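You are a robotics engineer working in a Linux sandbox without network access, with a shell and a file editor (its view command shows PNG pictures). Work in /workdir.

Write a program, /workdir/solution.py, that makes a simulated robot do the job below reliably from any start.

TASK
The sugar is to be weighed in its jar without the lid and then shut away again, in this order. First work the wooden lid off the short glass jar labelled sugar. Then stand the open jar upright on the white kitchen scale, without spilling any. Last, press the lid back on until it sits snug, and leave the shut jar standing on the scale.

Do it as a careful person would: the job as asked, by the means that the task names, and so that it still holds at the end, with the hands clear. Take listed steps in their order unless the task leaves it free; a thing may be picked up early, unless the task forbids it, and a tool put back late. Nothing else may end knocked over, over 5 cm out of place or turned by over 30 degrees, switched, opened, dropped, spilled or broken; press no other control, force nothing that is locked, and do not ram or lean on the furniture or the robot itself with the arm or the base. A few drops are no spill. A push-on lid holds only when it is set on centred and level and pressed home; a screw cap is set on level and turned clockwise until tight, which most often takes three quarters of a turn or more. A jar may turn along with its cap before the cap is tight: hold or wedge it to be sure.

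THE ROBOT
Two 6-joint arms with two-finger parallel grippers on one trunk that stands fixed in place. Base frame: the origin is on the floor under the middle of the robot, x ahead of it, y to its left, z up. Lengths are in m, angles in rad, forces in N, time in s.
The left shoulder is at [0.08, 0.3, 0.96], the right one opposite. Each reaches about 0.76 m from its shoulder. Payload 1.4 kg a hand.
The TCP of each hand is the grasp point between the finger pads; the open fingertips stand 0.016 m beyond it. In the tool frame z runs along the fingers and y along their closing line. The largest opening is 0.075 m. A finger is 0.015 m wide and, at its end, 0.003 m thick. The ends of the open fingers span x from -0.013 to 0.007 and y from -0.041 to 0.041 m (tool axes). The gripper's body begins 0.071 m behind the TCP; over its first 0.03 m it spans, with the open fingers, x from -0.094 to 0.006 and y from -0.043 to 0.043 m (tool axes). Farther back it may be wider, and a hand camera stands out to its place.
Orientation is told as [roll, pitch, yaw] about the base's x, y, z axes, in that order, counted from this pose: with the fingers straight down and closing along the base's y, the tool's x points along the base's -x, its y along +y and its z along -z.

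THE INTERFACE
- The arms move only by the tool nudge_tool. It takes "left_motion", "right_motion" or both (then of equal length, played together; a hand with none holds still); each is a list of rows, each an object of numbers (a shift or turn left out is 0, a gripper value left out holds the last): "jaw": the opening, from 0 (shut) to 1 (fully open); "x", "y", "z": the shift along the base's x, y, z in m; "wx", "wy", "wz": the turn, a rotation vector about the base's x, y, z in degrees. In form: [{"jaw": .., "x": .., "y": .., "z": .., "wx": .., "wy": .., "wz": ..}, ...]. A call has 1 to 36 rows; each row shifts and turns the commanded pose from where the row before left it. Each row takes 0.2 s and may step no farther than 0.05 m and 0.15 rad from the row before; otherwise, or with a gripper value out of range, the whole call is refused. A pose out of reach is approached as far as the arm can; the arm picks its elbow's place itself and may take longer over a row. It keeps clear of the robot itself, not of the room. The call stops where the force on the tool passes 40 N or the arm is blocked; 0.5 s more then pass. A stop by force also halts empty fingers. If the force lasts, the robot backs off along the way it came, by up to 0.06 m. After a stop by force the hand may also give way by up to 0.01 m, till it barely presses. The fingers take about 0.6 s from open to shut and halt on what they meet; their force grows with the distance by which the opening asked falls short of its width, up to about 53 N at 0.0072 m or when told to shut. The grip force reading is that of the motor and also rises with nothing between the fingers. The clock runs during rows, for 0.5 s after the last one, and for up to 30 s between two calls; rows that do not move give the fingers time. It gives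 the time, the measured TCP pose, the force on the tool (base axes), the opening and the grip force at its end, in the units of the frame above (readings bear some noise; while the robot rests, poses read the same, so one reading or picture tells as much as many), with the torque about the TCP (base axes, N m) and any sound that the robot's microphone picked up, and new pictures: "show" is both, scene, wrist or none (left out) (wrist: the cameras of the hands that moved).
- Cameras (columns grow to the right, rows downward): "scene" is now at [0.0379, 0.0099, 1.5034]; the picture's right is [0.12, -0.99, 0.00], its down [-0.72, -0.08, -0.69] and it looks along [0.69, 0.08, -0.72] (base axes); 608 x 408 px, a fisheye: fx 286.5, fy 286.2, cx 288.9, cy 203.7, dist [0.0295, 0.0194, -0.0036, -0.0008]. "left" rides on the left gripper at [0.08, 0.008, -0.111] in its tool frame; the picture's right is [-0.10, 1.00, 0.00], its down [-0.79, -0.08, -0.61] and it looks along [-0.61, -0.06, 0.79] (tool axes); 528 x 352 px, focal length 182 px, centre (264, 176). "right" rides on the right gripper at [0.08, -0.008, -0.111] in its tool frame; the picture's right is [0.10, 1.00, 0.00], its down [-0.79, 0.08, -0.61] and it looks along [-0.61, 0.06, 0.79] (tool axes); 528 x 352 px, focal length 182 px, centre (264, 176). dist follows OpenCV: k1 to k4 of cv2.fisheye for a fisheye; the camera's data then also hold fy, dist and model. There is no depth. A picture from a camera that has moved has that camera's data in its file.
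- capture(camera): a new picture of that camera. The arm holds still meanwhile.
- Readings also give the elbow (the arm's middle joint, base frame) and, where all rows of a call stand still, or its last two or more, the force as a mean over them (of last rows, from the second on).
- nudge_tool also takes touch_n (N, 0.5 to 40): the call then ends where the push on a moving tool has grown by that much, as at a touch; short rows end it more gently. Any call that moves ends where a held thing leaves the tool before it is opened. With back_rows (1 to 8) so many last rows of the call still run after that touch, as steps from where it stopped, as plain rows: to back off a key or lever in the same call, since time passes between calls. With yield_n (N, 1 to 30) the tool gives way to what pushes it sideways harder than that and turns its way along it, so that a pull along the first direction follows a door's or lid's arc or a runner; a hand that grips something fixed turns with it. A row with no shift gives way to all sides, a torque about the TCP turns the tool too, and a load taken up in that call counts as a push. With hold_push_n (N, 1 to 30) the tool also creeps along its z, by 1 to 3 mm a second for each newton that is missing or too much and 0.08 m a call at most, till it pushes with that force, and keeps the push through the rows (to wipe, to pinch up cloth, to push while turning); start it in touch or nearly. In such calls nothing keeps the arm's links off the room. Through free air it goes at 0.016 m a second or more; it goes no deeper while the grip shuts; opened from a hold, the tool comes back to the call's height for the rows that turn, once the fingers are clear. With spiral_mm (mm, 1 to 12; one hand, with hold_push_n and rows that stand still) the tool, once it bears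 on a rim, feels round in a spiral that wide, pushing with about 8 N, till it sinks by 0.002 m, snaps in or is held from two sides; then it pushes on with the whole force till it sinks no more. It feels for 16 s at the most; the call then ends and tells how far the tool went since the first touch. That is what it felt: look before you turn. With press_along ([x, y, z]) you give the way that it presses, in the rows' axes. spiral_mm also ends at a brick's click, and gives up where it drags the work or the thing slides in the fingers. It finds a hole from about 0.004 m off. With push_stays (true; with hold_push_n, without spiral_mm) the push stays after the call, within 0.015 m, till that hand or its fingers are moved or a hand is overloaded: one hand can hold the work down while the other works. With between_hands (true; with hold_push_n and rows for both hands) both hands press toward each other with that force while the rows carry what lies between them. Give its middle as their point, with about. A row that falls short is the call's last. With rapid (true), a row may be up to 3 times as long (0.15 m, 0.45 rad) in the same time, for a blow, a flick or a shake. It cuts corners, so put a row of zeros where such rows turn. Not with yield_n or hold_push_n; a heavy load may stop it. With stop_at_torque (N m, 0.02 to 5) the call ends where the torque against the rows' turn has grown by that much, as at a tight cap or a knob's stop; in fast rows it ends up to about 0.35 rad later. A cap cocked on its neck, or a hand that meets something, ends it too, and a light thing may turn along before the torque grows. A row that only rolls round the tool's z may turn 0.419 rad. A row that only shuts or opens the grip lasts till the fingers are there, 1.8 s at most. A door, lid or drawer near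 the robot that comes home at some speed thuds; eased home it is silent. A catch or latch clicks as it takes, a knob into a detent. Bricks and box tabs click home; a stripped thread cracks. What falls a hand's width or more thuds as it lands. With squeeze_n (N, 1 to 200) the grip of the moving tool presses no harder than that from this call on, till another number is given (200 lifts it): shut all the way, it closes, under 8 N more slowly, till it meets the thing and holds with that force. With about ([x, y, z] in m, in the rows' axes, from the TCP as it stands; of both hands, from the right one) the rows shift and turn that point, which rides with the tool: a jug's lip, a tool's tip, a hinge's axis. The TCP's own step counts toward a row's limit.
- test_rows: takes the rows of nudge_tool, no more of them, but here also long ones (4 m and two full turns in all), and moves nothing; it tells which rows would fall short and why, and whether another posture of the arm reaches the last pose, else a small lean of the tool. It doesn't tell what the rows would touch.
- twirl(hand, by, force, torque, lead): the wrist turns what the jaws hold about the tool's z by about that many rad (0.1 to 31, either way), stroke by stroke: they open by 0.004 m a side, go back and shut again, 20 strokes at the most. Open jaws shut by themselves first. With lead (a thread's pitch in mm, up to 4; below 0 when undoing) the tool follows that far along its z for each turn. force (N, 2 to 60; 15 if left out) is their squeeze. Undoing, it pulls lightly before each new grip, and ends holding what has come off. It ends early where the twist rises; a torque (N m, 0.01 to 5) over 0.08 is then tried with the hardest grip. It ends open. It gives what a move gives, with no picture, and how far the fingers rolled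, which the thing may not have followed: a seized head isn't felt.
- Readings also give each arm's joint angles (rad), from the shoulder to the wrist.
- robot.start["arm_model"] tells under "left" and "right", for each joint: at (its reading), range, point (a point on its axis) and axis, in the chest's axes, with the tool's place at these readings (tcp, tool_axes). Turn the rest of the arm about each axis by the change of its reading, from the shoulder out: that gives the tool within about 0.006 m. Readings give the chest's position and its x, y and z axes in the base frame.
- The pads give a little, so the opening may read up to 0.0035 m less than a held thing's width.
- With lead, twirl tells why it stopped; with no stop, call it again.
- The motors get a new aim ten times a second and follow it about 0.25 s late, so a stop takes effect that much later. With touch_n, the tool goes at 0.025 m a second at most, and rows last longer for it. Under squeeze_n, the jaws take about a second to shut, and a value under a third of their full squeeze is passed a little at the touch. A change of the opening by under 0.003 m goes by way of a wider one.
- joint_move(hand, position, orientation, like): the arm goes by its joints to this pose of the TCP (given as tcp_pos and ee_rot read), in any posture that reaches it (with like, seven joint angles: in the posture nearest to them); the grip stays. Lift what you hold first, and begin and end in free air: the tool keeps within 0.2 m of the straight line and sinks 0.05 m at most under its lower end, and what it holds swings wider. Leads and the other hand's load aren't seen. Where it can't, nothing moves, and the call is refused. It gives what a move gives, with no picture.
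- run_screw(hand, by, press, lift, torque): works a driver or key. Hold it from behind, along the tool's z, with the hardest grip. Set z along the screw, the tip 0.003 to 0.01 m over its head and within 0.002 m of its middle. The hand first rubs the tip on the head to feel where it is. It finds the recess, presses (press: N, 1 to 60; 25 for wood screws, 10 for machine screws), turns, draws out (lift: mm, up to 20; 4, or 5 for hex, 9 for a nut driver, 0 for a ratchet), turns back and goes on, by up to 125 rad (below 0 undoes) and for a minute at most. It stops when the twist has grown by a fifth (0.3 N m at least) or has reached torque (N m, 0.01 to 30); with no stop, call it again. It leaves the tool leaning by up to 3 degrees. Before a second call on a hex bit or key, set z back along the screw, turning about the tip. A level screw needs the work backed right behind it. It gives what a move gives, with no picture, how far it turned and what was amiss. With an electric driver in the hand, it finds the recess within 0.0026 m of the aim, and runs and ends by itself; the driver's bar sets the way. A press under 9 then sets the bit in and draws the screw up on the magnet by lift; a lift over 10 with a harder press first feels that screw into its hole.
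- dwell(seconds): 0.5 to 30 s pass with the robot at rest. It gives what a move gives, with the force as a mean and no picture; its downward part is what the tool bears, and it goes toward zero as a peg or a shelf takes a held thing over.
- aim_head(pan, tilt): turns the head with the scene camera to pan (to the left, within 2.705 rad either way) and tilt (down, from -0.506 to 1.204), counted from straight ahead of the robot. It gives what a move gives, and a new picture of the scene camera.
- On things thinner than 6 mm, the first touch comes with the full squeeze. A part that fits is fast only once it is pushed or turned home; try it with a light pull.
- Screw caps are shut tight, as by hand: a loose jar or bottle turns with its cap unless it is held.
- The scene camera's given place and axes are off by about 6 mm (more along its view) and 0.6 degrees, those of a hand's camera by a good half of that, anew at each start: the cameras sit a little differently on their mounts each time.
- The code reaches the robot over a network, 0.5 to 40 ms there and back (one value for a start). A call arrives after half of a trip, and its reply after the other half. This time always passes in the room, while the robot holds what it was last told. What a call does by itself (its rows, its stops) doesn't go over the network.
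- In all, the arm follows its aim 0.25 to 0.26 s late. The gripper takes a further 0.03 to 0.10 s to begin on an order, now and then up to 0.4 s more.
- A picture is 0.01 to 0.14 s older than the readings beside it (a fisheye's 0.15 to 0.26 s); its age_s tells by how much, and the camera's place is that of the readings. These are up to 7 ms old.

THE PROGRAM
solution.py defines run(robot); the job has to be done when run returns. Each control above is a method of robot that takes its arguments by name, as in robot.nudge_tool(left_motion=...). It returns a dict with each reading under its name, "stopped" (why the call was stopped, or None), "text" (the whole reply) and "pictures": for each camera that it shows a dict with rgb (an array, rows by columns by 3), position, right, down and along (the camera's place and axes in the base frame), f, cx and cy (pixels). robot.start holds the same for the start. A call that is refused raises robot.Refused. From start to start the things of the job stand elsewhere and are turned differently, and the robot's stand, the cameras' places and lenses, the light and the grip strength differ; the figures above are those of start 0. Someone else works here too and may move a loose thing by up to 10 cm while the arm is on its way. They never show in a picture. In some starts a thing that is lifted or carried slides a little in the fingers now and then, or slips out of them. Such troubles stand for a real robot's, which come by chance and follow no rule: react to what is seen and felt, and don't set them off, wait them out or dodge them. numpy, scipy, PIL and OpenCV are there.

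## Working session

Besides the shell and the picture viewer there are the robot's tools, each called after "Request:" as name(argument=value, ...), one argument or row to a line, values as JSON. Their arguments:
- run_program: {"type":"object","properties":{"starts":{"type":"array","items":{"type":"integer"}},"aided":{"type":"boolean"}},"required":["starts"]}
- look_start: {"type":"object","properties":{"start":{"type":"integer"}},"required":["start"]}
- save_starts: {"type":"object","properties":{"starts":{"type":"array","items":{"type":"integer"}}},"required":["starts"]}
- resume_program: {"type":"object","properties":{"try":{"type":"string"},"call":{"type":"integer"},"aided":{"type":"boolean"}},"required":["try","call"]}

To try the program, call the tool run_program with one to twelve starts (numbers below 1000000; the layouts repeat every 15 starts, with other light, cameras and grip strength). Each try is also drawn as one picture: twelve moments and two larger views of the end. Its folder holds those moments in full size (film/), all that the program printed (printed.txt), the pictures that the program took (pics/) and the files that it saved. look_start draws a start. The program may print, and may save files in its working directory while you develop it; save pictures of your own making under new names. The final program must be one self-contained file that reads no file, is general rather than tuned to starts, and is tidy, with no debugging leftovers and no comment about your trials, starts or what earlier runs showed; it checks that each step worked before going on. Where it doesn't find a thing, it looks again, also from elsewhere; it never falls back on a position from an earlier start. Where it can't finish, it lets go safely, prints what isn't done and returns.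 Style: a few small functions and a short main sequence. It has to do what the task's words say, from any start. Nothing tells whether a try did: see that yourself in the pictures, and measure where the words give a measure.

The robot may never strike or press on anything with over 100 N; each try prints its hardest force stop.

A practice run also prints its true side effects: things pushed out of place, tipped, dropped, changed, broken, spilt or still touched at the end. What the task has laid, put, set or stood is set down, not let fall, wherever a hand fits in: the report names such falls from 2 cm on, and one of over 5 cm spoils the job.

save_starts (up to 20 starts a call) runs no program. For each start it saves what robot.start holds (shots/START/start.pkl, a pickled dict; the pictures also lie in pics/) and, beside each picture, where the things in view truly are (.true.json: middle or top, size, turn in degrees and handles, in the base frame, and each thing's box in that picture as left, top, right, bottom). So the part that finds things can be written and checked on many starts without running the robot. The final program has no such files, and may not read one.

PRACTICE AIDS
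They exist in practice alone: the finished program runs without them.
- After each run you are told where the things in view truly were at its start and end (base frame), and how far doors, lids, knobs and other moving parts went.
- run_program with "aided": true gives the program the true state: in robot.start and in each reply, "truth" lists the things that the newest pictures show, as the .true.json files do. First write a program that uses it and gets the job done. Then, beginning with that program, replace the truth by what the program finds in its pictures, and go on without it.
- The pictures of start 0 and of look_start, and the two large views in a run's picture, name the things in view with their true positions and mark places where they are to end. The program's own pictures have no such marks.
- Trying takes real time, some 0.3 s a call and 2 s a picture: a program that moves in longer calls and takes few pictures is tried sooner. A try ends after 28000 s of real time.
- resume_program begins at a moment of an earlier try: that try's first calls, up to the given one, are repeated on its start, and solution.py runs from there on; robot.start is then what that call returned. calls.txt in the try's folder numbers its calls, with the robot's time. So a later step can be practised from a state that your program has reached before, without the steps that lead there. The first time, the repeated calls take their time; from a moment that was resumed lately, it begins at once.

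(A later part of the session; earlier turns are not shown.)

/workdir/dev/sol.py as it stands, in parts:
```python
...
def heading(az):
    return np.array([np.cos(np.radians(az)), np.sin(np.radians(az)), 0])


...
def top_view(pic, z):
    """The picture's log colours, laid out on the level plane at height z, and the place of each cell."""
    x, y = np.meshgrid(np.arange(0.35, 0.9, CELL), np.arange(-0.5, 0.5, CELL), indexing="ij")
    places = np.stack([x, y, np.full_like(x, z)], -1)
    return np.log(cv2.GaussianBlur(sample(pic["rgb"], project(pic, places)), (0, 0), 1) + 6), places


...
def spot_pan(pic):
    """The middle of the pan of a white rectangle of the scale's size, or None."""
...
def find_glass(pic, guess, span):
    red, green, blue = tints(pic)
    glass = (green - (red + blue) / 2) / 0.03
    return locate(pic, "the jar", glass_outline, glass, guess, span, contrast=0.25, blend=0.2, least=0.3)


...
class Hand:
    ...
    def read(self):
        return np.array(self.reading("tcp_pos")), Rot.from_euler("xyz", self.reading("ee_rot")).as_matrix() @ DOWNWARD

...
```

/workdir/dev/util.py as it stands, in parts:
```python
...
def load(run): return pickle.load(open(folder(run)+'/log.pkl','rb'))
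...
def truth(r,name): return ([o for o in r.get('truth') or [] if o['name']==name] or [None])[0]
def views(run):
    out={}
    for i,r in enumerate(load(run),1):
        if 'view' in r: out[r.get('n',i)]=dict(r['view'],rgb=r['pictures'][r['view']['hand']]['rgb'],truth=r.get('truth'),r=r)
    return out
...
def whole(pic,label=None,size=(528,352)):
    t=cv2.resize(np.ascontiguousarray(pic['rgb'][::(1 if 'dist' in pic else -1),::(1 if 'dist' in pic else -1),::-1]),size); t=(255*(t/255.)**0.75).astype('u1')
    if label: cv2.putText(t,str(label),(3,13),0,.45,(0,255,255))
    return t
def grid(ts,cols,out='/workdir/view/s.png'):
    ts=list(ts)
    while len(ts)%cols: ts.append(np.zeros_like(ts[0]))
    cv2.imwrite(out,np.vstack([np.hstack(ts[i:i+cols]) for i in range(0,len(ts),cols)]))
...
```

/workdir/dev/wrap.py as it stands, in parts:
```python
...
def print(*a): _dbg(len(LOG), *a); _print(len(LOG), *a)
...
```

View /workdir/runs/026_start2/film.png

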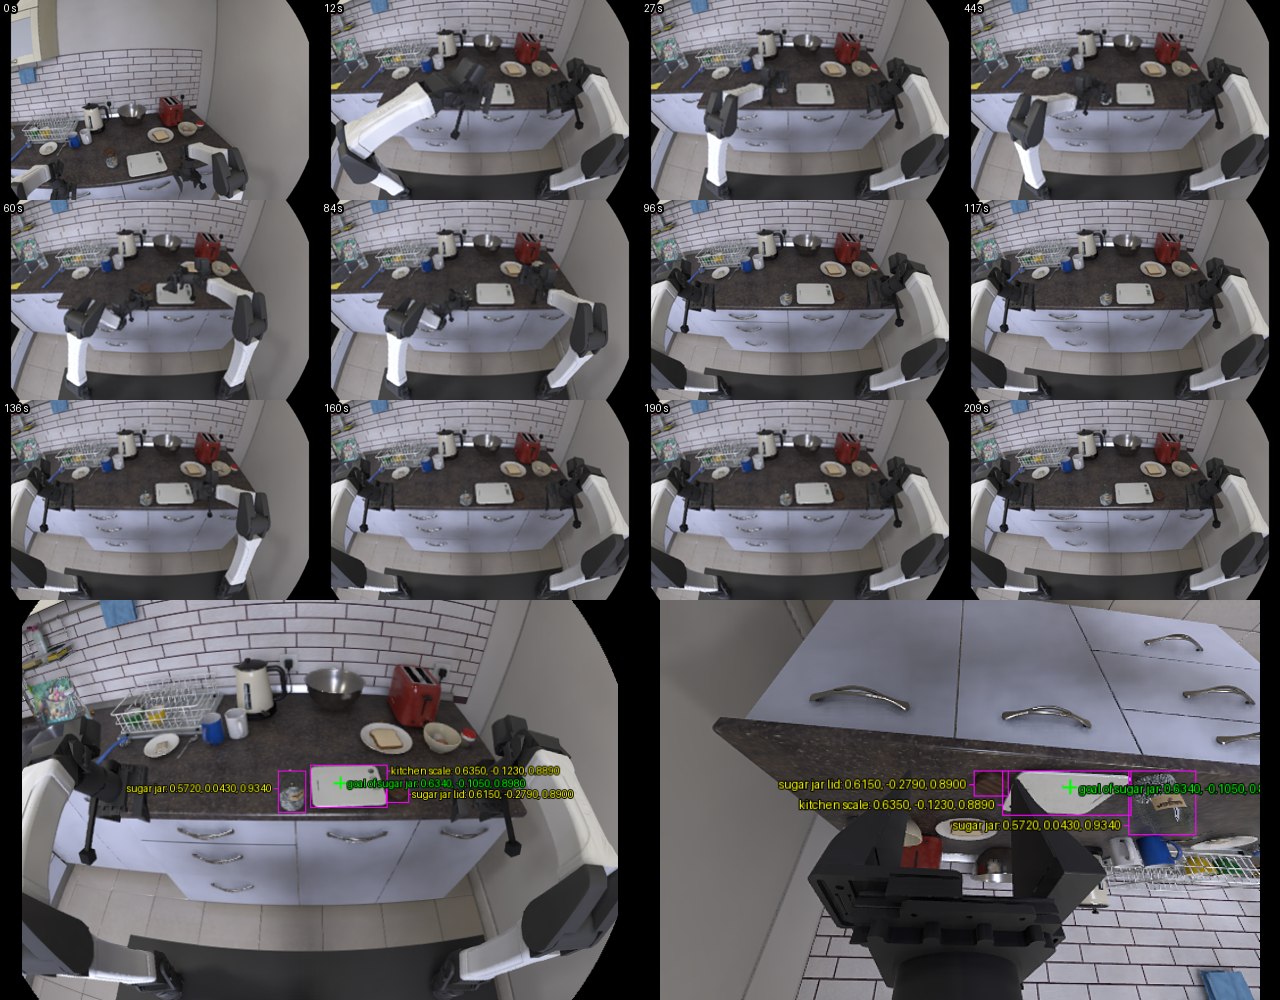

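```bash
cd /workdir/dev; for s in 1 5 9; do echo == $s; awk '/INJECT/{p=1} p' /workdir/runs/026_start$s/debug.txt | cut -c1-200 | head -$([ $s = 1 ] && echo 48 || echo 6); done; for r in 021_start0 022_start18 024_start0; do echo == $r; grep -n -B3 -A2 "left the tool\|lost its hold" /workdir/runs/$r/debug.txt /workdir/runs/$r/printed.txt 2>/dev/null | cut -d/ -f5- | cut -c1-220 | head -8; done
```

```text
== 1
73 INJECT mid
   !! 74 hold_lid_aside None ['heard: thud']
74 hold_lid_aside: the right hand has nothing in its grip
       spot_lid [532.  -58.  982.5] 0.00
       spot_lid [624. -68. 889.] 0.00
       spot_fallen_lid [624. -68. 889.] 0.00
83 hold_lid_aside/lift_lid/pick_up_lid/grasp/sight right t 101 [ 532.8 -107.8  958.8] az 22 th 46.5 roll 0.4 turn [ 2.7 -1.5 -0.5] gap 0.0751 [('jar', [630.,  38., 977.]), 0), ('lid', [619., -76., 898
       find_lid [635.4 -65.  893.5] 0.92
86 hold_lid_aside/lift_lid/pick_up_lid/grasp right t 104 [574.9 -90.  917.8] az 22 th 44.5 roll -0.3 turn [ 2.7 -1.4 -0.6] gap 0.0751 [('jar', [630.,  38., 977.]), 0), ('lid', [619., -76., 898.]), 0)]
       find_lid [632.2 -66.3 894. ] 0.84
96 hold_lid_aside/lift_lid/pick_up_lid/grasp right t 112 [607.1 -78.  910.6] az 22 th 45.5 roll -0.4 turn [ 2.6 -1.7 -0.6] gap 0.0751 [('jar', [630.,  38., 977.]), 0), ('lid', [619., -76., 898.]), 0)]
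       find_lid [631.3 -67.6 894.3] 0.82
   !! 99 hold_lid_aside/lift_lid/pick_up_lid/grasp/reach/go stopped in row 1 (right hand): the force on the tool passed its limit at 40 N (the readings are from after the stop); the commanded pose is 
99 hold_lid_aside: stopped in row 1 (right hand): the force on the tool passed its limit at 40 N (the readings are from after the stop); the commanded pose is now the measured one
       spot_lid [532.  -58.  982.5] 0.00
       spot_lid [624. -68. 889.] 0.00
       spot_fallen_lid [624. -68. 889.] 0.00
105 hold_lid_aside/lift_lid/pick_up_lid/grasp/sight right t 124 [ 521.2 -110.6  939.3] az 23 th 42.9 roll 0.6 turn [ 2.7 -1.4 -0.7] gap 0.0751 [('jar', [630.,  38., 977.]), 0), ('lid', [619., -75., 89
       find_lid [635.2 -64.7 893.1] 0.89
108 hold_lid_aside/lift_lid/pick_up_lid/grasp right t 126 [576.  -88.3 918.7] az 22 th 45.5 roll 0.1 turn [ 2.7 -1.3 -0.7] gap 0.0751 [('jar', [630.,  38., 977.]), 0), ('lid', [619., -75., 898.]), 0)]
       find_lid [632.8 -65.5 894. ] 0.84
118 hold_lid_aside/lift_lid/pick_up_lid/grasp right t 134 [608.2 -77.2 910.7] az 22 th 46.0 roll -0.4 turn [ 2.6 -1.8 -0.5] gap 0.0751 [('jar', [630.,  38., 977.]), 0), ('lid', [619., -75., 898.]), 0)
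       find_lid [631.9 -67.4 894.2] 0.82
   !! 121 hold_lid_aside/lift_lid/pick_up_lid/grasp/reach/go stopped in row 1 (right hand): the force on the tool passed its limit at 40 N (the readings are from after the stop); the commanded pose is
121 hold_lid_aside: stopped in row 1 (right hand): the force on the tool passed its limit at 40 N (the readings are from after the stop); the commanded pose is now the measured one
       spot_lid [536.  -56.  982.5] 0.00
       spot_lid [628. -66. 889.] 0.00
       spot_fallen_lid [628. -66. 889.] 0.00
127 hold_lid_aside/lift_lid/pick_up_lid/grasp/sight right t 146 [ 528.3 -108.   938.7] az 23 th 44.1 roll 0.7 turn [ 2.7 -1.4 -0.6] gap 0.0751 [('jar', [630.,  38., 977.]), 0), ('lid', [623., -74., 89
       find_lid [638.9 -62.6 893.2] 0.89
129 hold_lid_aside/lift_lid/pick_up_lid/grasp right t 148 [575.  -88.1 916.2] az 23 th 44.6 roll 0.6 turn [ 2.7 -1.4 -0.6] gap 0.0751 [('jar', [630.,  38., 977.]), 0), ('lid', [623., -74., 898.]), 0)]
       find_lid [635.7 -64.2 894.4] 0.85
139 hold_lid_aside/lift_lid/pick_up_lid/grasp right t 155 [611.1 -75.4 911. ] az 22 th 45.9 roll -0.4 turn [ 2.6 -1.8 -0.6] gap 0.0751 [('jar', [630.,  38., 977.]), 0), ('lid', [623., -74., 898.]), 0)
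       find_lid [635.4 -65.2 894.3] 0.82
       spot_pan [ 684.5 -102.1  898. ] 0.00
178 stand_jar_on_scale/grasp/sight left t 197 [ 534.2   99.1 1000.1] az -28 th 80.1 roll -0.5 turn [0.2 2.2 2.2] gap 0.075 [('jar', [630.,  38., 977.]), 0), ('lid', [ 634., -302., 1015.]), 0)]
       find_glass [629.3  43.5 979.6] 0.61
180 stand_jar_on_scale/grasp left t 199 [569.4  74.9 959.6] az -28 th 80.2 roll -0.1 turn [0.3 2.  2. ] gap 0.075 [('jar', [630.,  38., 977.]), 0), ('lid', [ 634., -302., 1016.]), 0)]
       find_glass [628.8  43.9 981. ] 0.66
183 stand_jar_on_scale/grasp left t 202 [601.8  57.8 947.9] az -28 th 79.9 roll -0.0 turn [0.3 2.1 2. ] gap 0.075 [('jar', [630.,  38., 977.]), 0), ('lid', [ 634., -302., 1016.]), 0)]
       find_glass [629.3  43.6 980.2] 0.57
188 stand_jar_on_scale/carry left t 208 [623.4  47.  980.3] az -28 th 79.5 roll -0.1 turn [0.4 2.6 2.2] gap 0.0708 [('jar', [ 630.,   37., 1008.]), 0), ('lid', [ 634., -302., 1017.]), 0)]
190 stand_jar_on_scale: the jar has slipped or is caught
197 stand_jar_on_scale/grasp/sight left t 218 [ 540.    73.4 1033.4] az -28 th 80.1 roll 0.4 turn [0.4 2.  1.8] gap 0.0751 [('jar', [615.,  29., 977.]), 0), ('lid', [ 634., -302., 1018.]), 0)]
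       find_glass [615.3  35.  980.8] 0.49
199 stand_jar_on_scale/grasp left t 220 [557.2  65.3 966. ] az -28 th 80.7 roll 0.2 turn [0.4 2.1 1.9] gap 0.0751 [('jar', [615.,  29., 977.]), 0), ('lid', [ 634., -302., 1018.]), 0)]
       find_glass [613.6  34.9 979.9] 0.60
202 stand_jar_on_scale/grasp left t 223 [587.6  49.1 946.8] az -28 th 79.8 roll 0.3 turn [0.5 2.  2. ] gap 0.0751 [('jar', [615.,  29., 977.]), 0), ('lid', [ 634., -302., 1019.]), 0)]
== 5
156 INJECT near
   !! 157 press_lid_on/sight None ['heard: thud, thud, thud, thud']
157 press_lid_on: the right hand has nothing in its grip
       spot_lid None 0.00
       spot_lid None 0.00
       spot_fallen_lid None 0.00
== 9
117 INJECT over
   !! 118 press_lid_on/reach None ['heard: thud, thud']
118 press_lid_on: the right hand has nothing in its grip
   !! 119 press_lid_on/lift_lid/pick_up_lid/withdraw/back_off/go None ['heard: thud']
       spot_lid None 0.00
       spot_lid None 0.00
== 021_start0
debug.txt-38-89 weigh/close_in left t 96 [543.1  -2.3 948.3] az -40 th 80.8 roll 0.7 turn [ 0.9 -2.9 -1. ] gap 0.0751 [('jar', array([534.,   1., 880.]), 0), ('lid', array([ 579., -323.,  901.]), 3)]
debug.txt-39-94 weigh/carry left t 102 [541.6  -1.4 969.7] az -40 th 79.0 roll -0.3 turn [ 1.1 -2.4 -1.2] gap 0.0703 [('jar', array([532.,   0., 902.]), 2), ('lid', array([ 579., -324.,  901.]), 3)]
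debug.txt-40-       find_glass [542.7  -2.5 900.4] 0.417 0.714
debug.txt:41:   !! 95 weigh/carry/go stopped in row 2 (left hand): the held thing left the tool; the commanded pose is now the measured one ['stopped in row 2 (left hand): the held thing left the tool; the commanded pose
debug.txt:42:95 Not finished: stopped in row 2 (left hand): the held thing left the tool; the commanded pose is now the measured one
debug.txt-43-97  left t 106 [ 554.3  -20.7 1015.1] az -38 th 86.3 roll 1.1 turn [ 0.9 -2.5 -0.7] gap 0.0001 [('jar', array([535.,  -1., 880.]), 0), ('lid', array([ 579., -324.,  901.]), 3)]
debug.txt-44-98  right t 107 [ 570.5 -328.8 1008.6] az 11 th 74.3 roll 0.4 turn [-2.9  0.9  0.4] gap 0.0684 [('jar', array([535.,  -1., 880.]), 0), ('lid', array([ 579., -324.,  901.]), 3)]
--
== 022_start18
debug.txt-28-   !! 79 open_jar/go None ['heard: pop']
debug.txt-29-81 open_jar right t 82 [ 573.8   86.8 1020.7] az 70 th 77.4 roll 1.0 turn [-1.   1.1 -0.7] gap 0.0692 [('jar', array([574.,  93., 880.]), 0), ('lid', array([575.,  94., 915.]), 0)]
debug.txt-30-       find_lid [575.3  92.2 915.7] 0.947 0.821
debug.txt:31:82 Not finished: the right hand lost its hold
debug.txt:32:   !! 84 look stopped in row 1 (right hand): the held thing left the tool; the commanded pose is now the measured one ['stopped in row 1 (right hand): the held thing left the tool; the commanded pose is now 
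--
printed.txt:1:82 Not finished: the right hand lost its hold
printed.txt-2-Traceback (most recent call last):
== 024_start0
debug.txt-22-59 work_lid_off/grasp right t 64 [523.5 -29.4 989.7] az 70 th 78.1 roll -0.4 turn [-2.1 -2.  -0.1] gap 0.0751 [('jar', array([535.,  -1., 977.]), 0), ('lid', array([535.,  -1., 977.]), 0)]
debug.txt-23-       find_lid [533.5  -0.8 976.8] 0.45
debug.txt-24-   !! 74 work_lid_off/rock_lid/pulse None ['heard: pop']
debug.txt:25:   !! 76 hold_lid_aside/lift_lid/go stopped in row 4 (right hand): the held thing left the tool; the commanded pose is now the measured one ['stopped in row 4 (right hand): the held thing left the tool; the 
debug.txt:26:76 hold_lid_aside: stopped in row 4 (right hand): the held thing left the tool; the commanded pose is now the measured one
debug.txt-27-       spot_lid [524.    0.  977.7] 0.00
debug.txt-28-       spot_fallen_lid [524.    0.  977.7] 0.00
--
```

View /workdir/runs/026_start9/film.png

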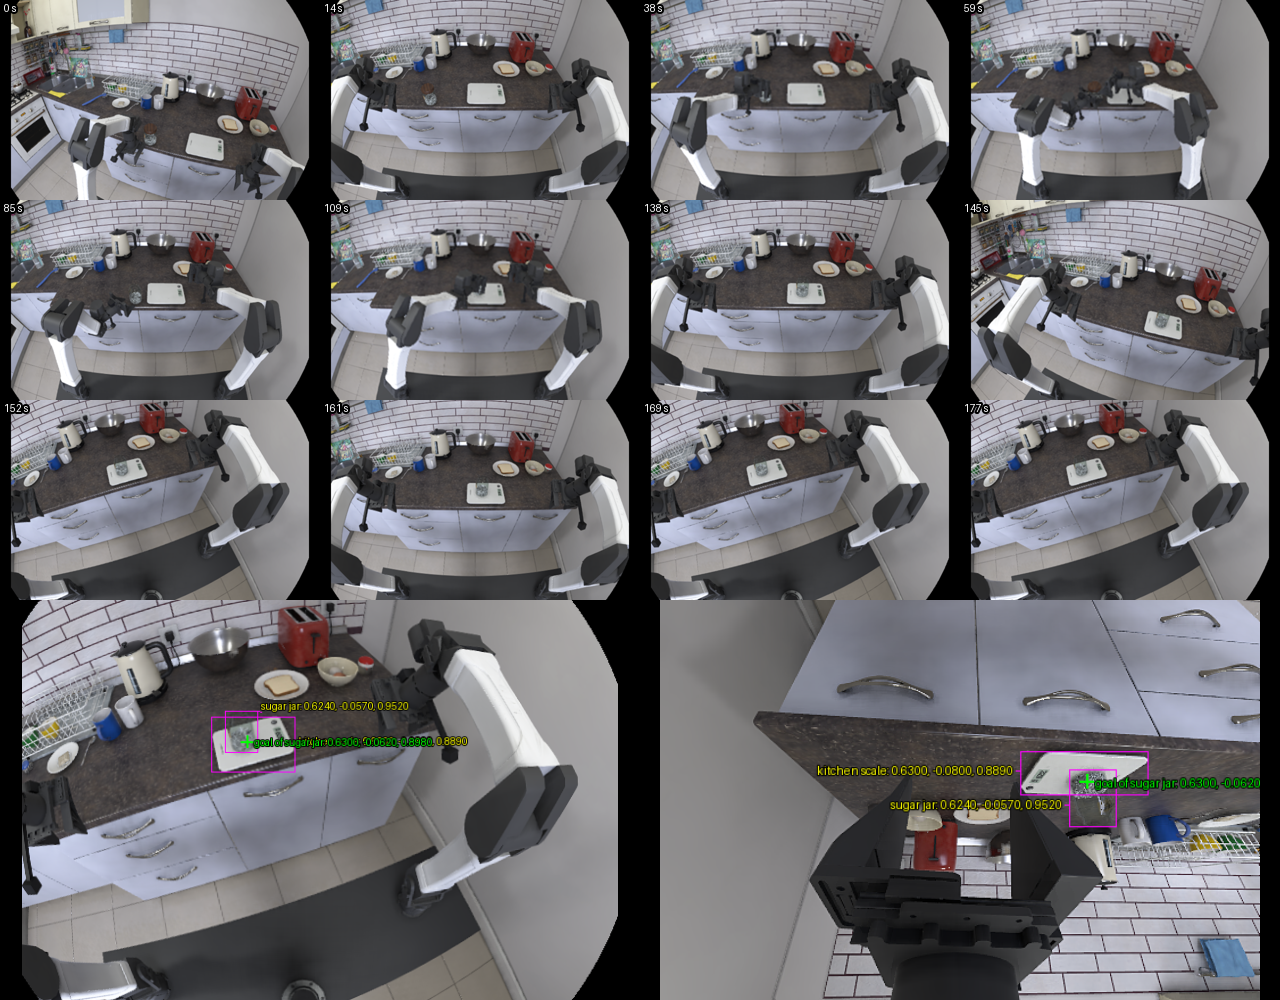

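```bash
cd /workdir/dev; cat > t40.py <<'EOF'
from util import *
import os,sys
for d in sorted(sum([glob.glob('/workdir/runs/'+a) for a in sys.argv[1:]],[])):
    run=os.path.basename(d)
    if not os.path.exists(d+'/log.pkl'): continue
    L=load(run); P=open(d+'/printed.txt').read().split('\n')
    for l in P:
        if ('slipped' in l or 'left the tool' in l or 'nothing in its' in l) and l.split()[0].isdigit():
            n=int(l.split()[0]); h='right' if 'right' in l else 'left'
            g=max(i for i in range(n) if any(w.get('jaw')==0 for w in L[i]['args'][1].get(h+'_motion') or []))
            nm='sugar jar' if h=='left' else 'sugar jar lid'
            a=[truth(r,nm) for r in L[:g+1] if truth(r,nm)][-1]; b=([truth(r,nm) for r in L[n:] if truth(r,nm)] or [None])[0]
            s=[truth(r,'kitchen scale') for r in L[:n] if truth(r,'kitchen scale')][-1]
            print(run,l[:34],'| dt %.1f'%(L[n-1]['time']-L[g]['time']),'hand moved',(np.array(L[n-1][h+'_tcp_pos'])-L[g][h+'_tcp_pos'])*1e3,'thing moved',b and (np.array(b['centre'])-a['centre'])*1e3,'tilt',b and b['tilt'],'off side %.0f'%(b and (b['centre'][1]-s['centre'][1]-.11)*1e3 or 0),'edge %.0f'%(b and (b['centre'][0]-s['centre'][0]+.095)*1e3 or 0))
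EOF
python t40.py '024*' '025*' '026*'
```

```text
024_start0 76 hold_lid_aside: stopped in row  | dt 13.0 hand moved [ 1.5  2.9 33.5] thing moved [2. 2. 1.] tilt 0 off side 71 edge 52
024_start22 93 stand_jar_on_scale: stopped in  | dt 3.9 hand moved [ 5.5 -4.2 73.8] thing moved [-2.  1.  0.] tilt 0 off side 60 edge 41
024_start24 31 work_lid_off: the jar has slipp | dt 8.9 hand moved [ 10.5 -34.3  41. ] thing moved [ -1. -27.   0.] tilt 1 off side 185 edge 36
024_start24 62 work_lid_off: the jar has slipp | dt 11.3 hand moved [ 20.5 -86.3  29.8] thing moved [ 13. -80.   0.] tilt 0 off side 107 edge 40
025_start21 34 work_lid_off: the jar has slipp | dt 10.2 hand moved [-27.2 -18.2  48.2] thing moved [-34. -15.   0.] tilt 0 off side 120 edge 168
025_start28 98 stand_jar_on_scale: the jar has | dt 6.2 hand moved [  6.6 -20.3  56.1] thing moved [ -2. -17.  27.] tilt 3 off side 53 edge 41
025_start28 119 stand_jar_on_scale: the jar ha | dt 5.8 hand moved [  8.4 -17.8  58.7] thing moved [  1. -14.  29.] tilt 2 off side 44 edge 29
025_start29 32 work_lid_off: the jar has slipp | dt 7.5 hand moved [ 4.2 -9.7 36.6] thing moved [  5. -10.  35.] tilt 5 off side 60 edge 49
026_start1 74 hold_lid_aside: the right hand  | dt 17.1 hand moved [ -14.1 -116.    41.5] thing moved [ -13. -115.  -79.] tilt 0 off side -56 edge 34
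026_start1 190 stand_jar_on_scale: the jar ha | dt 5.6 hand moved [  5.1 -18.4  56.6] thing moved [ -2. -15.  28.] tilt 2 off side 42 edge 39
026_start1 209 stand_jar_on_scale: the jar ha | dt 5.7 hand moved [  8.1 -17.5  56.5] thing moved [  1. -14.  31.] tilt 2 off side 33 edge 27
026_start1 232 stand_jar_on_scale: the jar ha | dt 5.5 hand moved [ 10.1 -15.4  58.2] thing moved [  3. -12.  30.] tilt 2 off side 28 edge 14
026_start2 74 hold_lid_aside: the right hand  | dt 14.3 hand moved [  41.2 -321.5   54.1] thing moved [  41. -321.  -97.] tilt 0 off side -259 edge 80
026_start5 92 stand_jar_on_scale: the jar has | dt 5.5 hand moved [  5.6 -19.8  58.2] thing moved [ -2. -18.  33.] tilt 2 off side 48 edge 49
026_start5 111 stand_jar_on_scale: the jar ha | dt 5.4 hand moved [  7.5 -15.4  54. ] thing moved [  2. -11.  29.] tilt 3 off side 45 edge 36
026_start5 157 press_lid_on: the right hand h | dt 103.6 hand moved [ -48.2 -205.6   54.1] thing moved None tilt None off side 0 edge 0
026_start9 118 press_lid_on: the right hand h | dt 65.8 hand moved [   1.8 -187.6   63. ] thing moved None tilt None off side 0 edge 0
```

```bash
cd /workdir/dev; cat > t41.py <<'EOF'
from util import *
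import sys
L=load(sys.argv[1])
for r in L[int(sys.argv[2])-1:int(sys.argv[3])]:
    rows=r['args'][1].get('left_motion') or []
    d=np.array([[w.get(c,0) for c in 'xyz'] for w in rows]).sum(0)*1e3 if rows else None
    o=truth(r,'sugar jar'); p=np.array(r['left_tcp_pos'])*1e3
    print(r['n'],r['where'][-16:],'t%.1f'%r['time'],len(rows),d,'at',p,'F',np.array(r['left_contact_force']),r['left_finger_gap'],'jar',o and np.array(o['centre'])*1e3,o and o['tilt'],o and 'rel %.0f'%(o['centre'][2]*1e3-p[2]),r.get('heard') or '')
EOF
python t41.py 025_start28 93 102; echo; python t41.py 025_start28 136 146; echo; python t41.py 025_start29 24 37; echo;  python t41.py 025_start21 30 37
```

```text
93 scale/grasp/grip t107.6 3 [0. 0. 0.] at [628.9  53.7 937.3] F [-3.3  2.1  0.3] 0.071 jar [628.  50. 934.] 0 rel -3 
94 n_scale/carry/go t109.5 7 [ 9.5 -4.3 59.8] at [629.4  52.6 940.1] F [-2.9  1.7 -5.5] 0.071 jar [628.  49. 935.] 1 rel -5 
95 n_scale/carry/go t110.9 4 [-0.8  1.  30.9] at [628.9  53.1 968.5] F [ 1.1 -0.6 -6.5] 0.071 jar [627.  50. 962.] 1 rel -6 
96 scale/carry/look t111.6 1 [0. 0. 0.] at [629.   53.1 968.5] F [-0.8  0.5 -6.1] 0.071 jar [627.  50. 963.] 1 rel -6 
97 e/carry/reach/go t112.6 1 [ 0.8 -0.2  1.9] at [630.1  54.2 970.1] F [ 1.  -0.3 -2.6] 0.071 jar [628.  49. 964.] 1 rel -6 
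98 n_scale/carry/go t113.8 3 [  4.7 -19.9   2.9] at [635.5  33.4 993.4] F [-4.5  2.3 -2.1] 0.071 jar [634.  30. 989.] 2 rel -4 
99 ff/release/relax t115.1 4 [ -8.    4.9 -35.8] at [628.6  37.5 966.1] F [ 0.6 -0.7 -1. ] 0.071 jar [626.  33. 961.] 3 rel -5 
100 ff/release/relax t116.2 3 [ -6.9   4.1 -27.3] at [621.5  41.9 942.8] F [-6.5  2.2 -2.1] 0.071 jar [618.  37. 937.] 7 rel -6 
101 ff/release/relax t117.4 3 [ -7.1   4.4 -23.3] at [621.9  42.5 942.3] F [-0.6  0.1 -0.4] 0.071 jar [618.  37. 937.] 7 rel -5 
102 back_off/release t118.5 3 [0. 0. 0.] at [621.8  42.2 942.4] F [-2.   0.6 -0.7] 0.0752 jar [614.  39. 934.] 0 rel -8 

136 scale/grasp/grip t154.8 3 [0. 0. 0.] at [600.6  34.  936. ] F [-2.4  1.9  1. ] 0.0714 jar [598.  31. 934.] 0 rel -2 
137 n_scale/carry/go t156.7 7 [ 9.4 -4.3 60.9] at [599.2  34.1 942.9] F [ 0.6  1.4 -6.5] 0.0714 jar [596.  31. 938.] 1 rel -5 
138 n_scale/carry/go t157.9 3 [ 1.1  0.3 29. ] at [602.3  32.6 972.2] F [ 0.8  0.8 -6.7] 0.0714 jar [600.  29. 968.] 0 rel -4 
139 scale/carry/look t158.6 1 [0. 0. 0.] at [602.4  32.5 972.2] F [-0.2 -0.2 -5.6] 0.0714 jar [600.  29. 968.] 0 rel -4 
140 e/carry/reach/go t159.4 1 [ 0.9 -0.1  2. ] at [603.4  33.7 972.8] F [ 3.  -1.6 -6.7] 0.0714 jar [600.  29. 968.] 0 rel -5 
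141 n_scale/carry/go t160.5 2 [  6.6 -16.2   1.1] at [611.5  17.1 989.4] F [-5.5  4.1 -2.4] 0.0714 jar [609.  14. 986.] 3 rel -3 
142 n_scale/carry/go t161.6 3 [  7.3 -16.5 -15.5] at [617.1   1.9 973.3] F [-6.4  3.  -3.3] 0.0714 jar [614.  -1. 970.] 1 rel -3 
143 n_scale/carry/go t162.9 3 [ 10.5 -18.1   0.6] at [628.4 -16.6 974.4] F [-10.8   6.2  -3.5] 0.0714 jar [626. -20. 970.] 1 rel -4 
144 n_scale/carry/go t164.0 2 [  8.  -16.5  -0.5] at [636.5 -32.3 973. ] F [-12.8   7.   -3.5] 0.0714 jar [633. -37. 969.] 0 rel -4 
145 n_scale/carry/go t164.9 2 [  8.6 -17.6   0.9] at [645.1 -50.2 972.9] F [-7.5  6.1 -3.7] 0.0714 jar [642. -54. 968.] 1 rel -5 
146 n_scale/carry/go t165.8 2 [  8.8 -16.6   1. ] at [653.5 -67.7 973.7] F [-11.4   7.1  -3.6] 0.0714 jar [651. -72. 969.] 1 rel -5 

24 _edge/grasp/grip t31.1 3 [0. 0. 0.] at [581.7 101.8 942.8] F [-5.7  1.6  0. ] 0.0715 jar [579. 100. 934.] 0 rel -9 
25 to_edge/carry/go t32.9 6 [12.3 -5.  49. ] at [582.2 102.  945.3] F [ 2.8 -2.1 -5.2] 0.0715 jar [579. 101. 934.] 1 rel -11 
26 _edge/carry/look t33.6 1 [0. 0. 0.] at [582.2 101.9 945.2] F [ 2.3 -0.9 -4.8] 0.0715 jar [579. 101. 934.] 1 rel -11 
27 e/carry/reach/go t34.4 1 [ 0.7 -0.2  1.1] at [582.3 102.  945.3] F [ 0.  -0.9 -5.2] 0.0715 jar [579. 101. 935.] 1 rel -10 
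28 e/carry/reach/go t35.2 1 [-0.3 -0.6 10.5] at [582.  102.9 951.4] F [ 4.2 -3.2 -5.1] 0.0715 jar [579. 102. 940.] 0 rel -11 
29 to_edge/carry/go t35.9 1 [-0.  -1.5  4.4] at [581.8 101.5 954. ] F [-2.8  0.9 -6.2] 0.0715 jar [579. 101. 943.] 0 rel -11 
30 _edge/carry/look t36.6 1 [0. 0. 0.] at [581.9 101.7 954.2] F [ 0.5 -0.4 -5.2] 0.0715 jar [579. 101. 943.] 0 rel -11 
31 e/carry/reach/go t37.4 1 [ 0.4 -0.2  0.7] at [582.5 101.6 955.4] F [-0.6  0.7 -5.7] 0.0715 jar [580. 101. 945.] 0 rel -10 
32 to_edge/carry/go t38.6 3 [ 1.8 -6.2  2.6] at [585.9  92.1 979.4] F [-1.   0.2 -2.9] 0.0715 jar [584.  90. 969.] 5 rel -10 
33 _off/withdraw/go t39.3 0 None at [586.   92.4 979.2] F [-4.1  0.6 -2.9] 0.0715 jar [584.  90. 969.] 5 rel -10 
34 ff/release/relax t40.6 4 [-11.8   3.4 -28.1] at [575.5  95.8 957.9] F [-0.1 -0.6 -0.5] 0.0715 jar [573.  94. 948.] 3 rel -10 
35 ff/release/relax t41.7 3 [-10.5   3.4 -21.3] at [570.2  97.1 946.9] F [-0.6  0.  -1.9] 0.0715 jar [567.  96. 937.] 5 rel -10 
36 ff/release/relax t42.7 2 [ -5.3   1.3 -11. ] at [570.1  97.6 946.5] F [ 3.2 -1.5 -1.7] 0.0715 jar [567.  96. 937.] 5 rel -10 
37 back_off/release t43.8 3 [0. 0. 0.] at [569.3  97.3 945.6] F [-1.2  0.2  0.1] 0.0751 jar [566.  96. 934.] 0 rel -12 

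30 _edge/carry/look t37.5 1 [0. 0. 0.] at [689.9 115.5 962.3] F [ 6.5 -2.  -3.2] 0.0702 jar [689. 115. 951.] 1 rel -11 
31 e/carry/reach/go t38.4 1 [-0.7  0.1 -1.1] at [689.2 115.6 962.4] F [ 5.1 -1.3 -3.6] 0.0702 jar [688. 115. 951.] 1 rel -11 
32 e/carry/reach/go t39.1 1 [-1.6  0.6 -6.2] at [688.3 115.6 961.4] F [12.  -3.9 -3.9] 0.0702 jar [687. 115. 950.] 1 rel -11 
33 to_edge/carry/go t40.2 3 [-18.1  -7.   -5.3] at [669.3 113.5 952.2] F [ 8.  -2.1 -3.3] 0.0702 jar [668. 113. 941.] 1 rel -11 
34 to_edge/carry/go t41.4 3 [-16.5 -12.5   3.8] at [660.3  97.8 990.6] F [ 3.1  0.  -1.2] 0.0715 jar [653. 101. 934.] 0 rel -57 
35 _off/withdraw/go t42.6 0 None at [660.6  97.5 991.6] F [ 2.1 -0.4 -0.3] 0.0677 jar [653. 100. 934.] 0 rel -58 
36 ff/release/relax t43.6 2 [ -2.6   3.9 -16.7] at [660.7  98.6 990.6] F [-2.  1.  0.] 0.0677 jar [653. 100. 934.] 0 rel -57 
37 back_off/release t44.7 3 [0. 0. 0.] at [660.7  98.5 990.8] F [ 0.7 -1.  -0.5] 0.0747 jar [653. 100. 934.] 0 rel -57 
```

```bash
cd /workdir/dev; cat > t42.py <<'EOF'
from util import *
import os,sys
for d in sorted(sum([glob.glob('/workdir/runs/'+a) for a in sys.argv[1:]],[])):
    run=os.path.basename(d)
    if not os.path.exists(d+'/log.pkl'): continue
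    L=load(run); out=[]
    for h,nm in (('left','sugar jar'),('right','sugar jar lid')):
        seq=None; segs=[]
        for i,r in enumerate(L,1):
            rows=r['args'][1].get(h+'_motion') or []
            if any(w.get('jaw')==1 for w in rows): seq=None
            if any(w.get('jaw')==0 for w in rows): seq=[]; segs.append(seq)
            o=truth(r,nm)
            if seq is not None and o and h+'_tcp_pos' in r: seq.append((i,(o['centre'][2]-r[h+'_tcp_pos'][2])*1e3,o['tilt'],r['time']))
        for s in segs:
            if len(s)<3: continue
            a=np.array(s); dz=np.diff(a[:,1]); ev=['%d(t+%.0f):%.0f'%(a[k+1,0],a[k+1,3]-a[0,3],dz[k]) for k in np.flatnonzero(np.abs(dz)>4.5)]
            if ev or a[:,2].max()>8: out.append('%s[%d] %s tilt%d'%(h[0],a[0,0],' '.join(ev),a[:,2].max()))
    print(run,' | '.join(out))
EOF
python t42.py '021*' '022*' '024*' '025*' '026*' | cut -c1-250
```

```text
021_start0 l[90] 95(t+6):-66 tilt2
021_start1 
021_start10 
021_start12 
021_start13 
021_start14 r[62]  tilt12
021_start2 
021_start3 r[68]  tilt9
021_start5 r[72]  tilt11
021_start9 
022_start15 
022_start16 
022_start17 
022_start18 r[74] 82(t+7):-123 tilt3
022_start19 l[19] 29(t+10):-52 tilt1 | l[45] 51(t+6):-33 tilt2
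022_start20 
022_start21 
022_start22 l[18] 27(t+9):-39 tilt2 | r[97] 104(t+7):-14 tilt16
022_start23 
022_start24 r[64]  tilt15
022_start25 
022_start26 
024_start0 r[69] 74(t+10):-8 76(t+13):-25 tilt1
024_start18 
024_start19 
024_start21 r[74] 211(t+153):10 212(t+154):-10 252(t+188):10 253(t+189):-22 254(t+189):13 274(t+206):-9 275(t+207):11 278(t+209):-14 279(t+210):14 285(t+215):-5 286(t+216):6 tilt13
024_start22 l[91] 93(t+4):-71 tilt1
024_start24 l[22] 31(t+9):-39 tilt1 | l[50] 60(t+9):-5 62(t+11):-23 tilt2
025_start21 l[23] 34(t+10):-45 tilt1
025_start24 
025_start27 r[67] 72(t+7):-14 tilt21
025_start28 
025_start29 
025_start3 
026_start1 r[149]  tilt9
026_start2 
026_start5 
026_start9 
```

```bash
cd /workdir/dev; cat > t43.py <<'EOF'
import sol
from util import *
import os,sys
ts=[]; res={'lid':[],'glass':[]}
for d in sorted(sum([glob.glob('/workdir/runs/'+a) for a in sys.argv[1:]],[])):
    run=os.path.basename(d); V=views(run); line=[]
    for n,v in V.items():
        w=v['r']['where']
        if 'carry' not in w: continue
        z=v['rot'][:,2]; az=np.degrees(np.arctan2(z[1],z[0]))
        held=v['tcp']+sol.SHORT*sol.heading(az)-sol.BODY_GRIP*sol.UP
        for nm,f in (('lid',sol.find_lid),('glass',sol.find_glass)):
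            if nm=='lid' and 'edge' not in w: continue
            try: o=f(v,held-0.018*sol.UP,0.025); dz=(o[2]-held[2])*1e3
            except sol.Trouble: o=None; dz=np.nan
            line.append('%s%d:%.0f'%(nm[0],n,dz))
        if len(ts)<6 and n%3==0: ts.append(whole(v,f'{run} {n}'))
    print(run,' '.join(line),flush=True)
grid(ts,2)
EOF
python t43.py '024*' '025*' '026*'
```

```text
024_start0 l29:-1 g29:-0 l33:1 g33:1 l36:1 g36:-14 g121:-2 g131:-4
024_start18 l28:-1 g28:-0 l32:-1 g32:-8 l42:-1 g42:-1 g92:1 g102:2
024_start19 l31:6 g31:-10 l34:6 g34:7 l42:-17 g42:-5 g107:1 g118:2
024_start21 l25:1 g25:1 l29:2 g29:3 l40:1 g40:2 g101:0 g111:2
024_start22 l25:-15 g25:-11 l30:0 g30:-10 l33:2 g33:-11 g113:-2 g123:0
024_start24 l24:-0 g24:-1 l28:-0 g28:-1 l52:-1 g52:-3 l56:-0 g56:-1 l84:0 g84:-1 l88:-12 g88:-1 l93:1 g93:1 g153:2 g163:3
025_start21 l25:0 g25:-10 l30:2 g30:3 l52:-0 g52:-2 l57:0 g57:-10 l66:0 g66:-10 g119:-0 g129:2
025_start24 l25:-0 g25:-2 l29:1 g29:1 l40:-19 g40:0 g103:2 g113:2
025_start27 l26:1 g26:-1 l31:1 g31:2 l39:-15 g39:-10 g99:3 g110:3
025_start28 l22:-2 g22:-1 l28:-1 g28:-11 l33:-1 g33:-13 g96:-1 g117:1 g139:2 g149:1
025_start29 l26:0 g26:-11 l30:0 g30:-10 l53:-2 g53:-16 l58:-1 g58:-15 l61:-0 g61:nan g128:-2 g138:0
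025_start3 l27:-0 g27:-10 l31:1 g31:1 l41:0 g41:1 g91:1 g101:2
026_start1 l24:-2 g24:-1 l29:-1 g29:-11 l40:-1 g40:-11 g188:-1 g207:-1 g230:3 g250:-2 g260:-1
026_start2 l22:-0 g22:0 l27:-0 g27:-11 l34:-1 g34:-11
026_start5 l23:-1 g23:-1 l29:0 g29:1 l39:0 g39:-10 g90:-0 g109:-2 g132:-1 g142:-0
026_start9 l24:-13 g24:-12 l28:0 g28:-13 l38:0 g38:-13 g90:-0 g100:4
```

View /workdir/view/s.png

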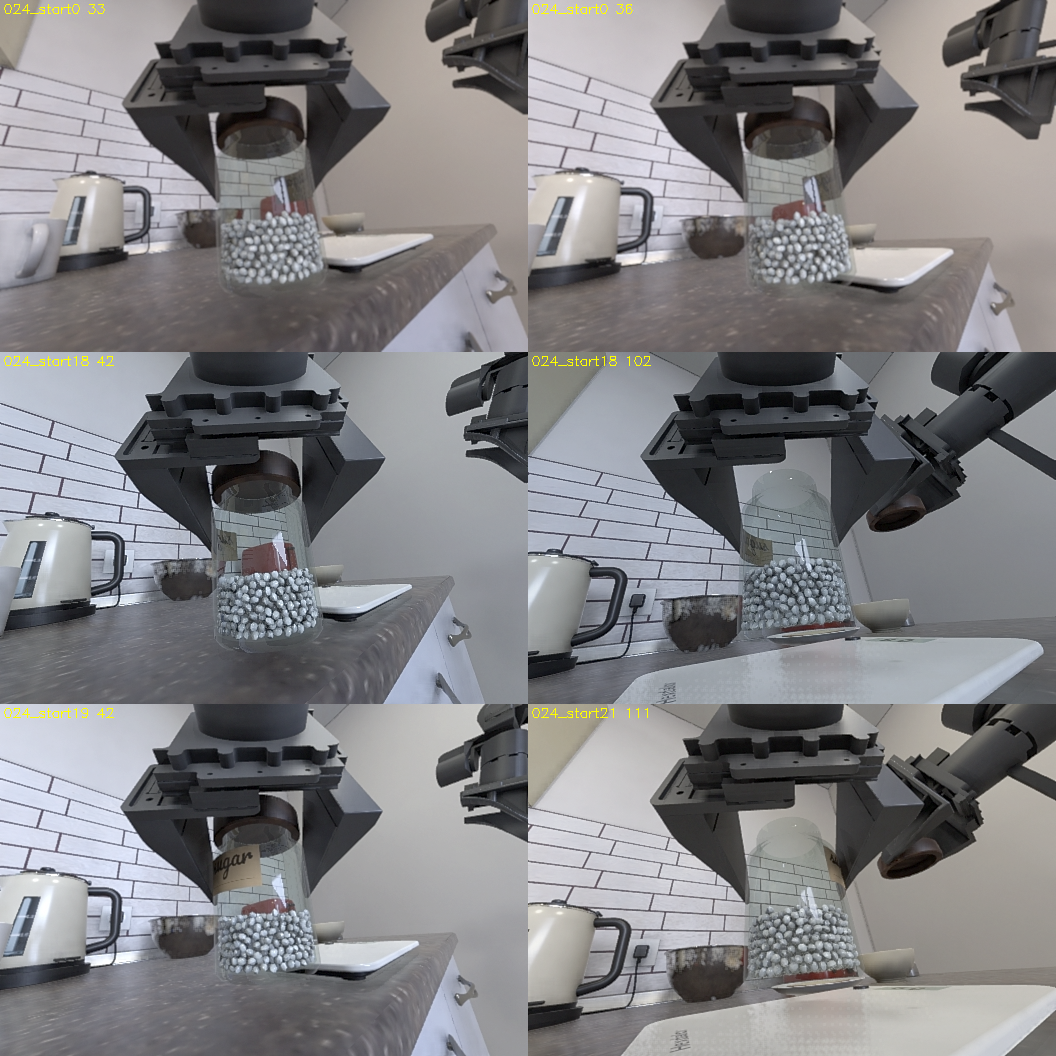

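```bash
cd /workdir/dev; cat > t44.py <<'EOF'
import sol
from util import *
import os,sys
R={}
for d in sorted(sum([glob.glob('/workdir/runs/'+a) for a in sys.argv[1:]],[])):
    run=os.path.basename(d); V=views(run); seen=set()
    for n,v in V.items():
        w=v['r']['where']
        if 'carry' not in w or w in seen: continue
        seen.add(w)
        z=v['rot'][:,2]; az=np.degrees(np.arctan2(z[1],z[0]))
        for slip in (0,28,40,57):
            held=v['tcp']+sol.SHORT*sol.heading(az)-sol.BODY_GRIP*sol.UP+slip/1e3*sol.UP
            try: o=sol.find_glass(v,held-0.02*sol.UP,0.025); dz=(o[2]-held[2])*1e3
            except sol.Trouble: dz=np.nan
            R.setdefault((w[:5],slip),[]).append(dz)
for k,v in R.items(): print(k,np.round(v))
EOF
python t44.py '024*' '025*' '026*'
```

```text
('work_', 0) [ -0.  -8.   6.   0.   1.  -1.  -9. -10.  -1.  -2. -11.  -1.  -2.   0.  -1. -12.]
('work_', 28) [-28. -29. -22. -27. -27. -29. -27. -29. -29. -30. -23. -29. -20. -28. -25. -30.]
('work_', 40) [-28. -41. -34. -38. -40. -32. -39. -33. -37. -42. -37. -41. -42. -40. -31. -27.]
('work_', 57) [-25. -57. -42. -54. -57. -38. -53. -51. -38. -44. -43. -53. -49. -48. -47. -44.]
('stand', 0) [-2.  1.  1. -0. -2.  2. -0.  1.  3. -1. -2.  1. -1. -0. -0.]
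('stand', 28) [-30. -28. -27. -28. -30. -25. -28. -27. -26. -29. -30. -27. -29. -29. -28.]
('stand', 40) [-42. -39. -39. -41. -43. -37. -40. -37. -37. -41. -42. -39. -40. -40. -40.]
('stand', 57) [-59. -56. -55. -57. -60. -55. -57. -55. -54. -58. -59. -57. -57. -58. -57.]
```

```bash
cd /workdir/dev; cat > t45.py <<'EOF'
import sol
from util import *
import os,sys
ts=[]
for run in ('026_start5','026_start9'):
    L=load(run); k=0
    for r in L:
        if r['args'][0]=='aim_head' and r['n']>115 and k<3:
            k+=1; p=r['pictures']['scene']; out=sol.spot_pan(p); print(run,r['n'],r['args'][1],out if out is None else out*1e3)
            view,_=sol.top_view(p,.898); g=np.clip(np.exp(view),0,255).astype('u1')[::-1,::-1,::-1]; ts.append(np.ascontiguousarray(g))
    for r in L:
        if r['args'][0]=='aim_head' and r['n']<115: out=sol.spot_pan(r['pictures']['scene']); print('   ',r['n'],out*1e3)
grid(ts,3)
EOF
python t45.py; cat t27.py
```

```text
026_start5 161 {'pan': 0, 'tilt': 0.85} None
026_start5 162 {'pan': 0.35, 'tilt': 0.7} None
026_start5 163 {'pan': -0.35, 'tilt': 1.0} None
    3 [ 636. -116.  898.]
    4 [ 639.4 -115.2  898. ]
    10 [ 639.4 -115.2  898. ]
    11 [ 639.4 -115.2  898. ]
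    78 [ 639.  -115.6  898. ]
026_start9 122 {'pan': 0, 'tilt': 0.85} None
026_start9 123 {'pan': 0.35, 'tilt': 0.7} None
026_start9 124 {'pan': -0.35, 'tilt': 1.0} None
    3 [620. -60. 898.]
    4 [621. -60. 898.]
    10 [621. -60. 898.]
    11 [621. -60. 898.]
    74 [621. -60. 898.]
from util import *
import os,sys
for d in sorted(glob.glob('/workdir/runs/'+sys.argv[1])):
    run=os.path.basename(d)
    if not os.path.exists(d+'/log.pkl'): continue
    S=pickle.load(open(d+'/start.pkl','rb')); seen={}
    for r in [dict(S,n=0,where='')]+load(run):
        names=[o['name'] for o in r.get('truth') or []]
        for o in r.get('truth') or []:
            if 'centre' not in o or names.count(o['name'])>1 or o['name']=='mug': continue
            if 'sugar' in o['name'] and r['n']>21: continue
            c=np.array(o['centre'])
            if o['name'] in seen and np.linalg.norm(c-seen[o['name']])>0.008: print(run,r['n'],r['where'],o['name'],seen[o['name']]*1e3,c*1e3)
            seen[o['name']]=c
```

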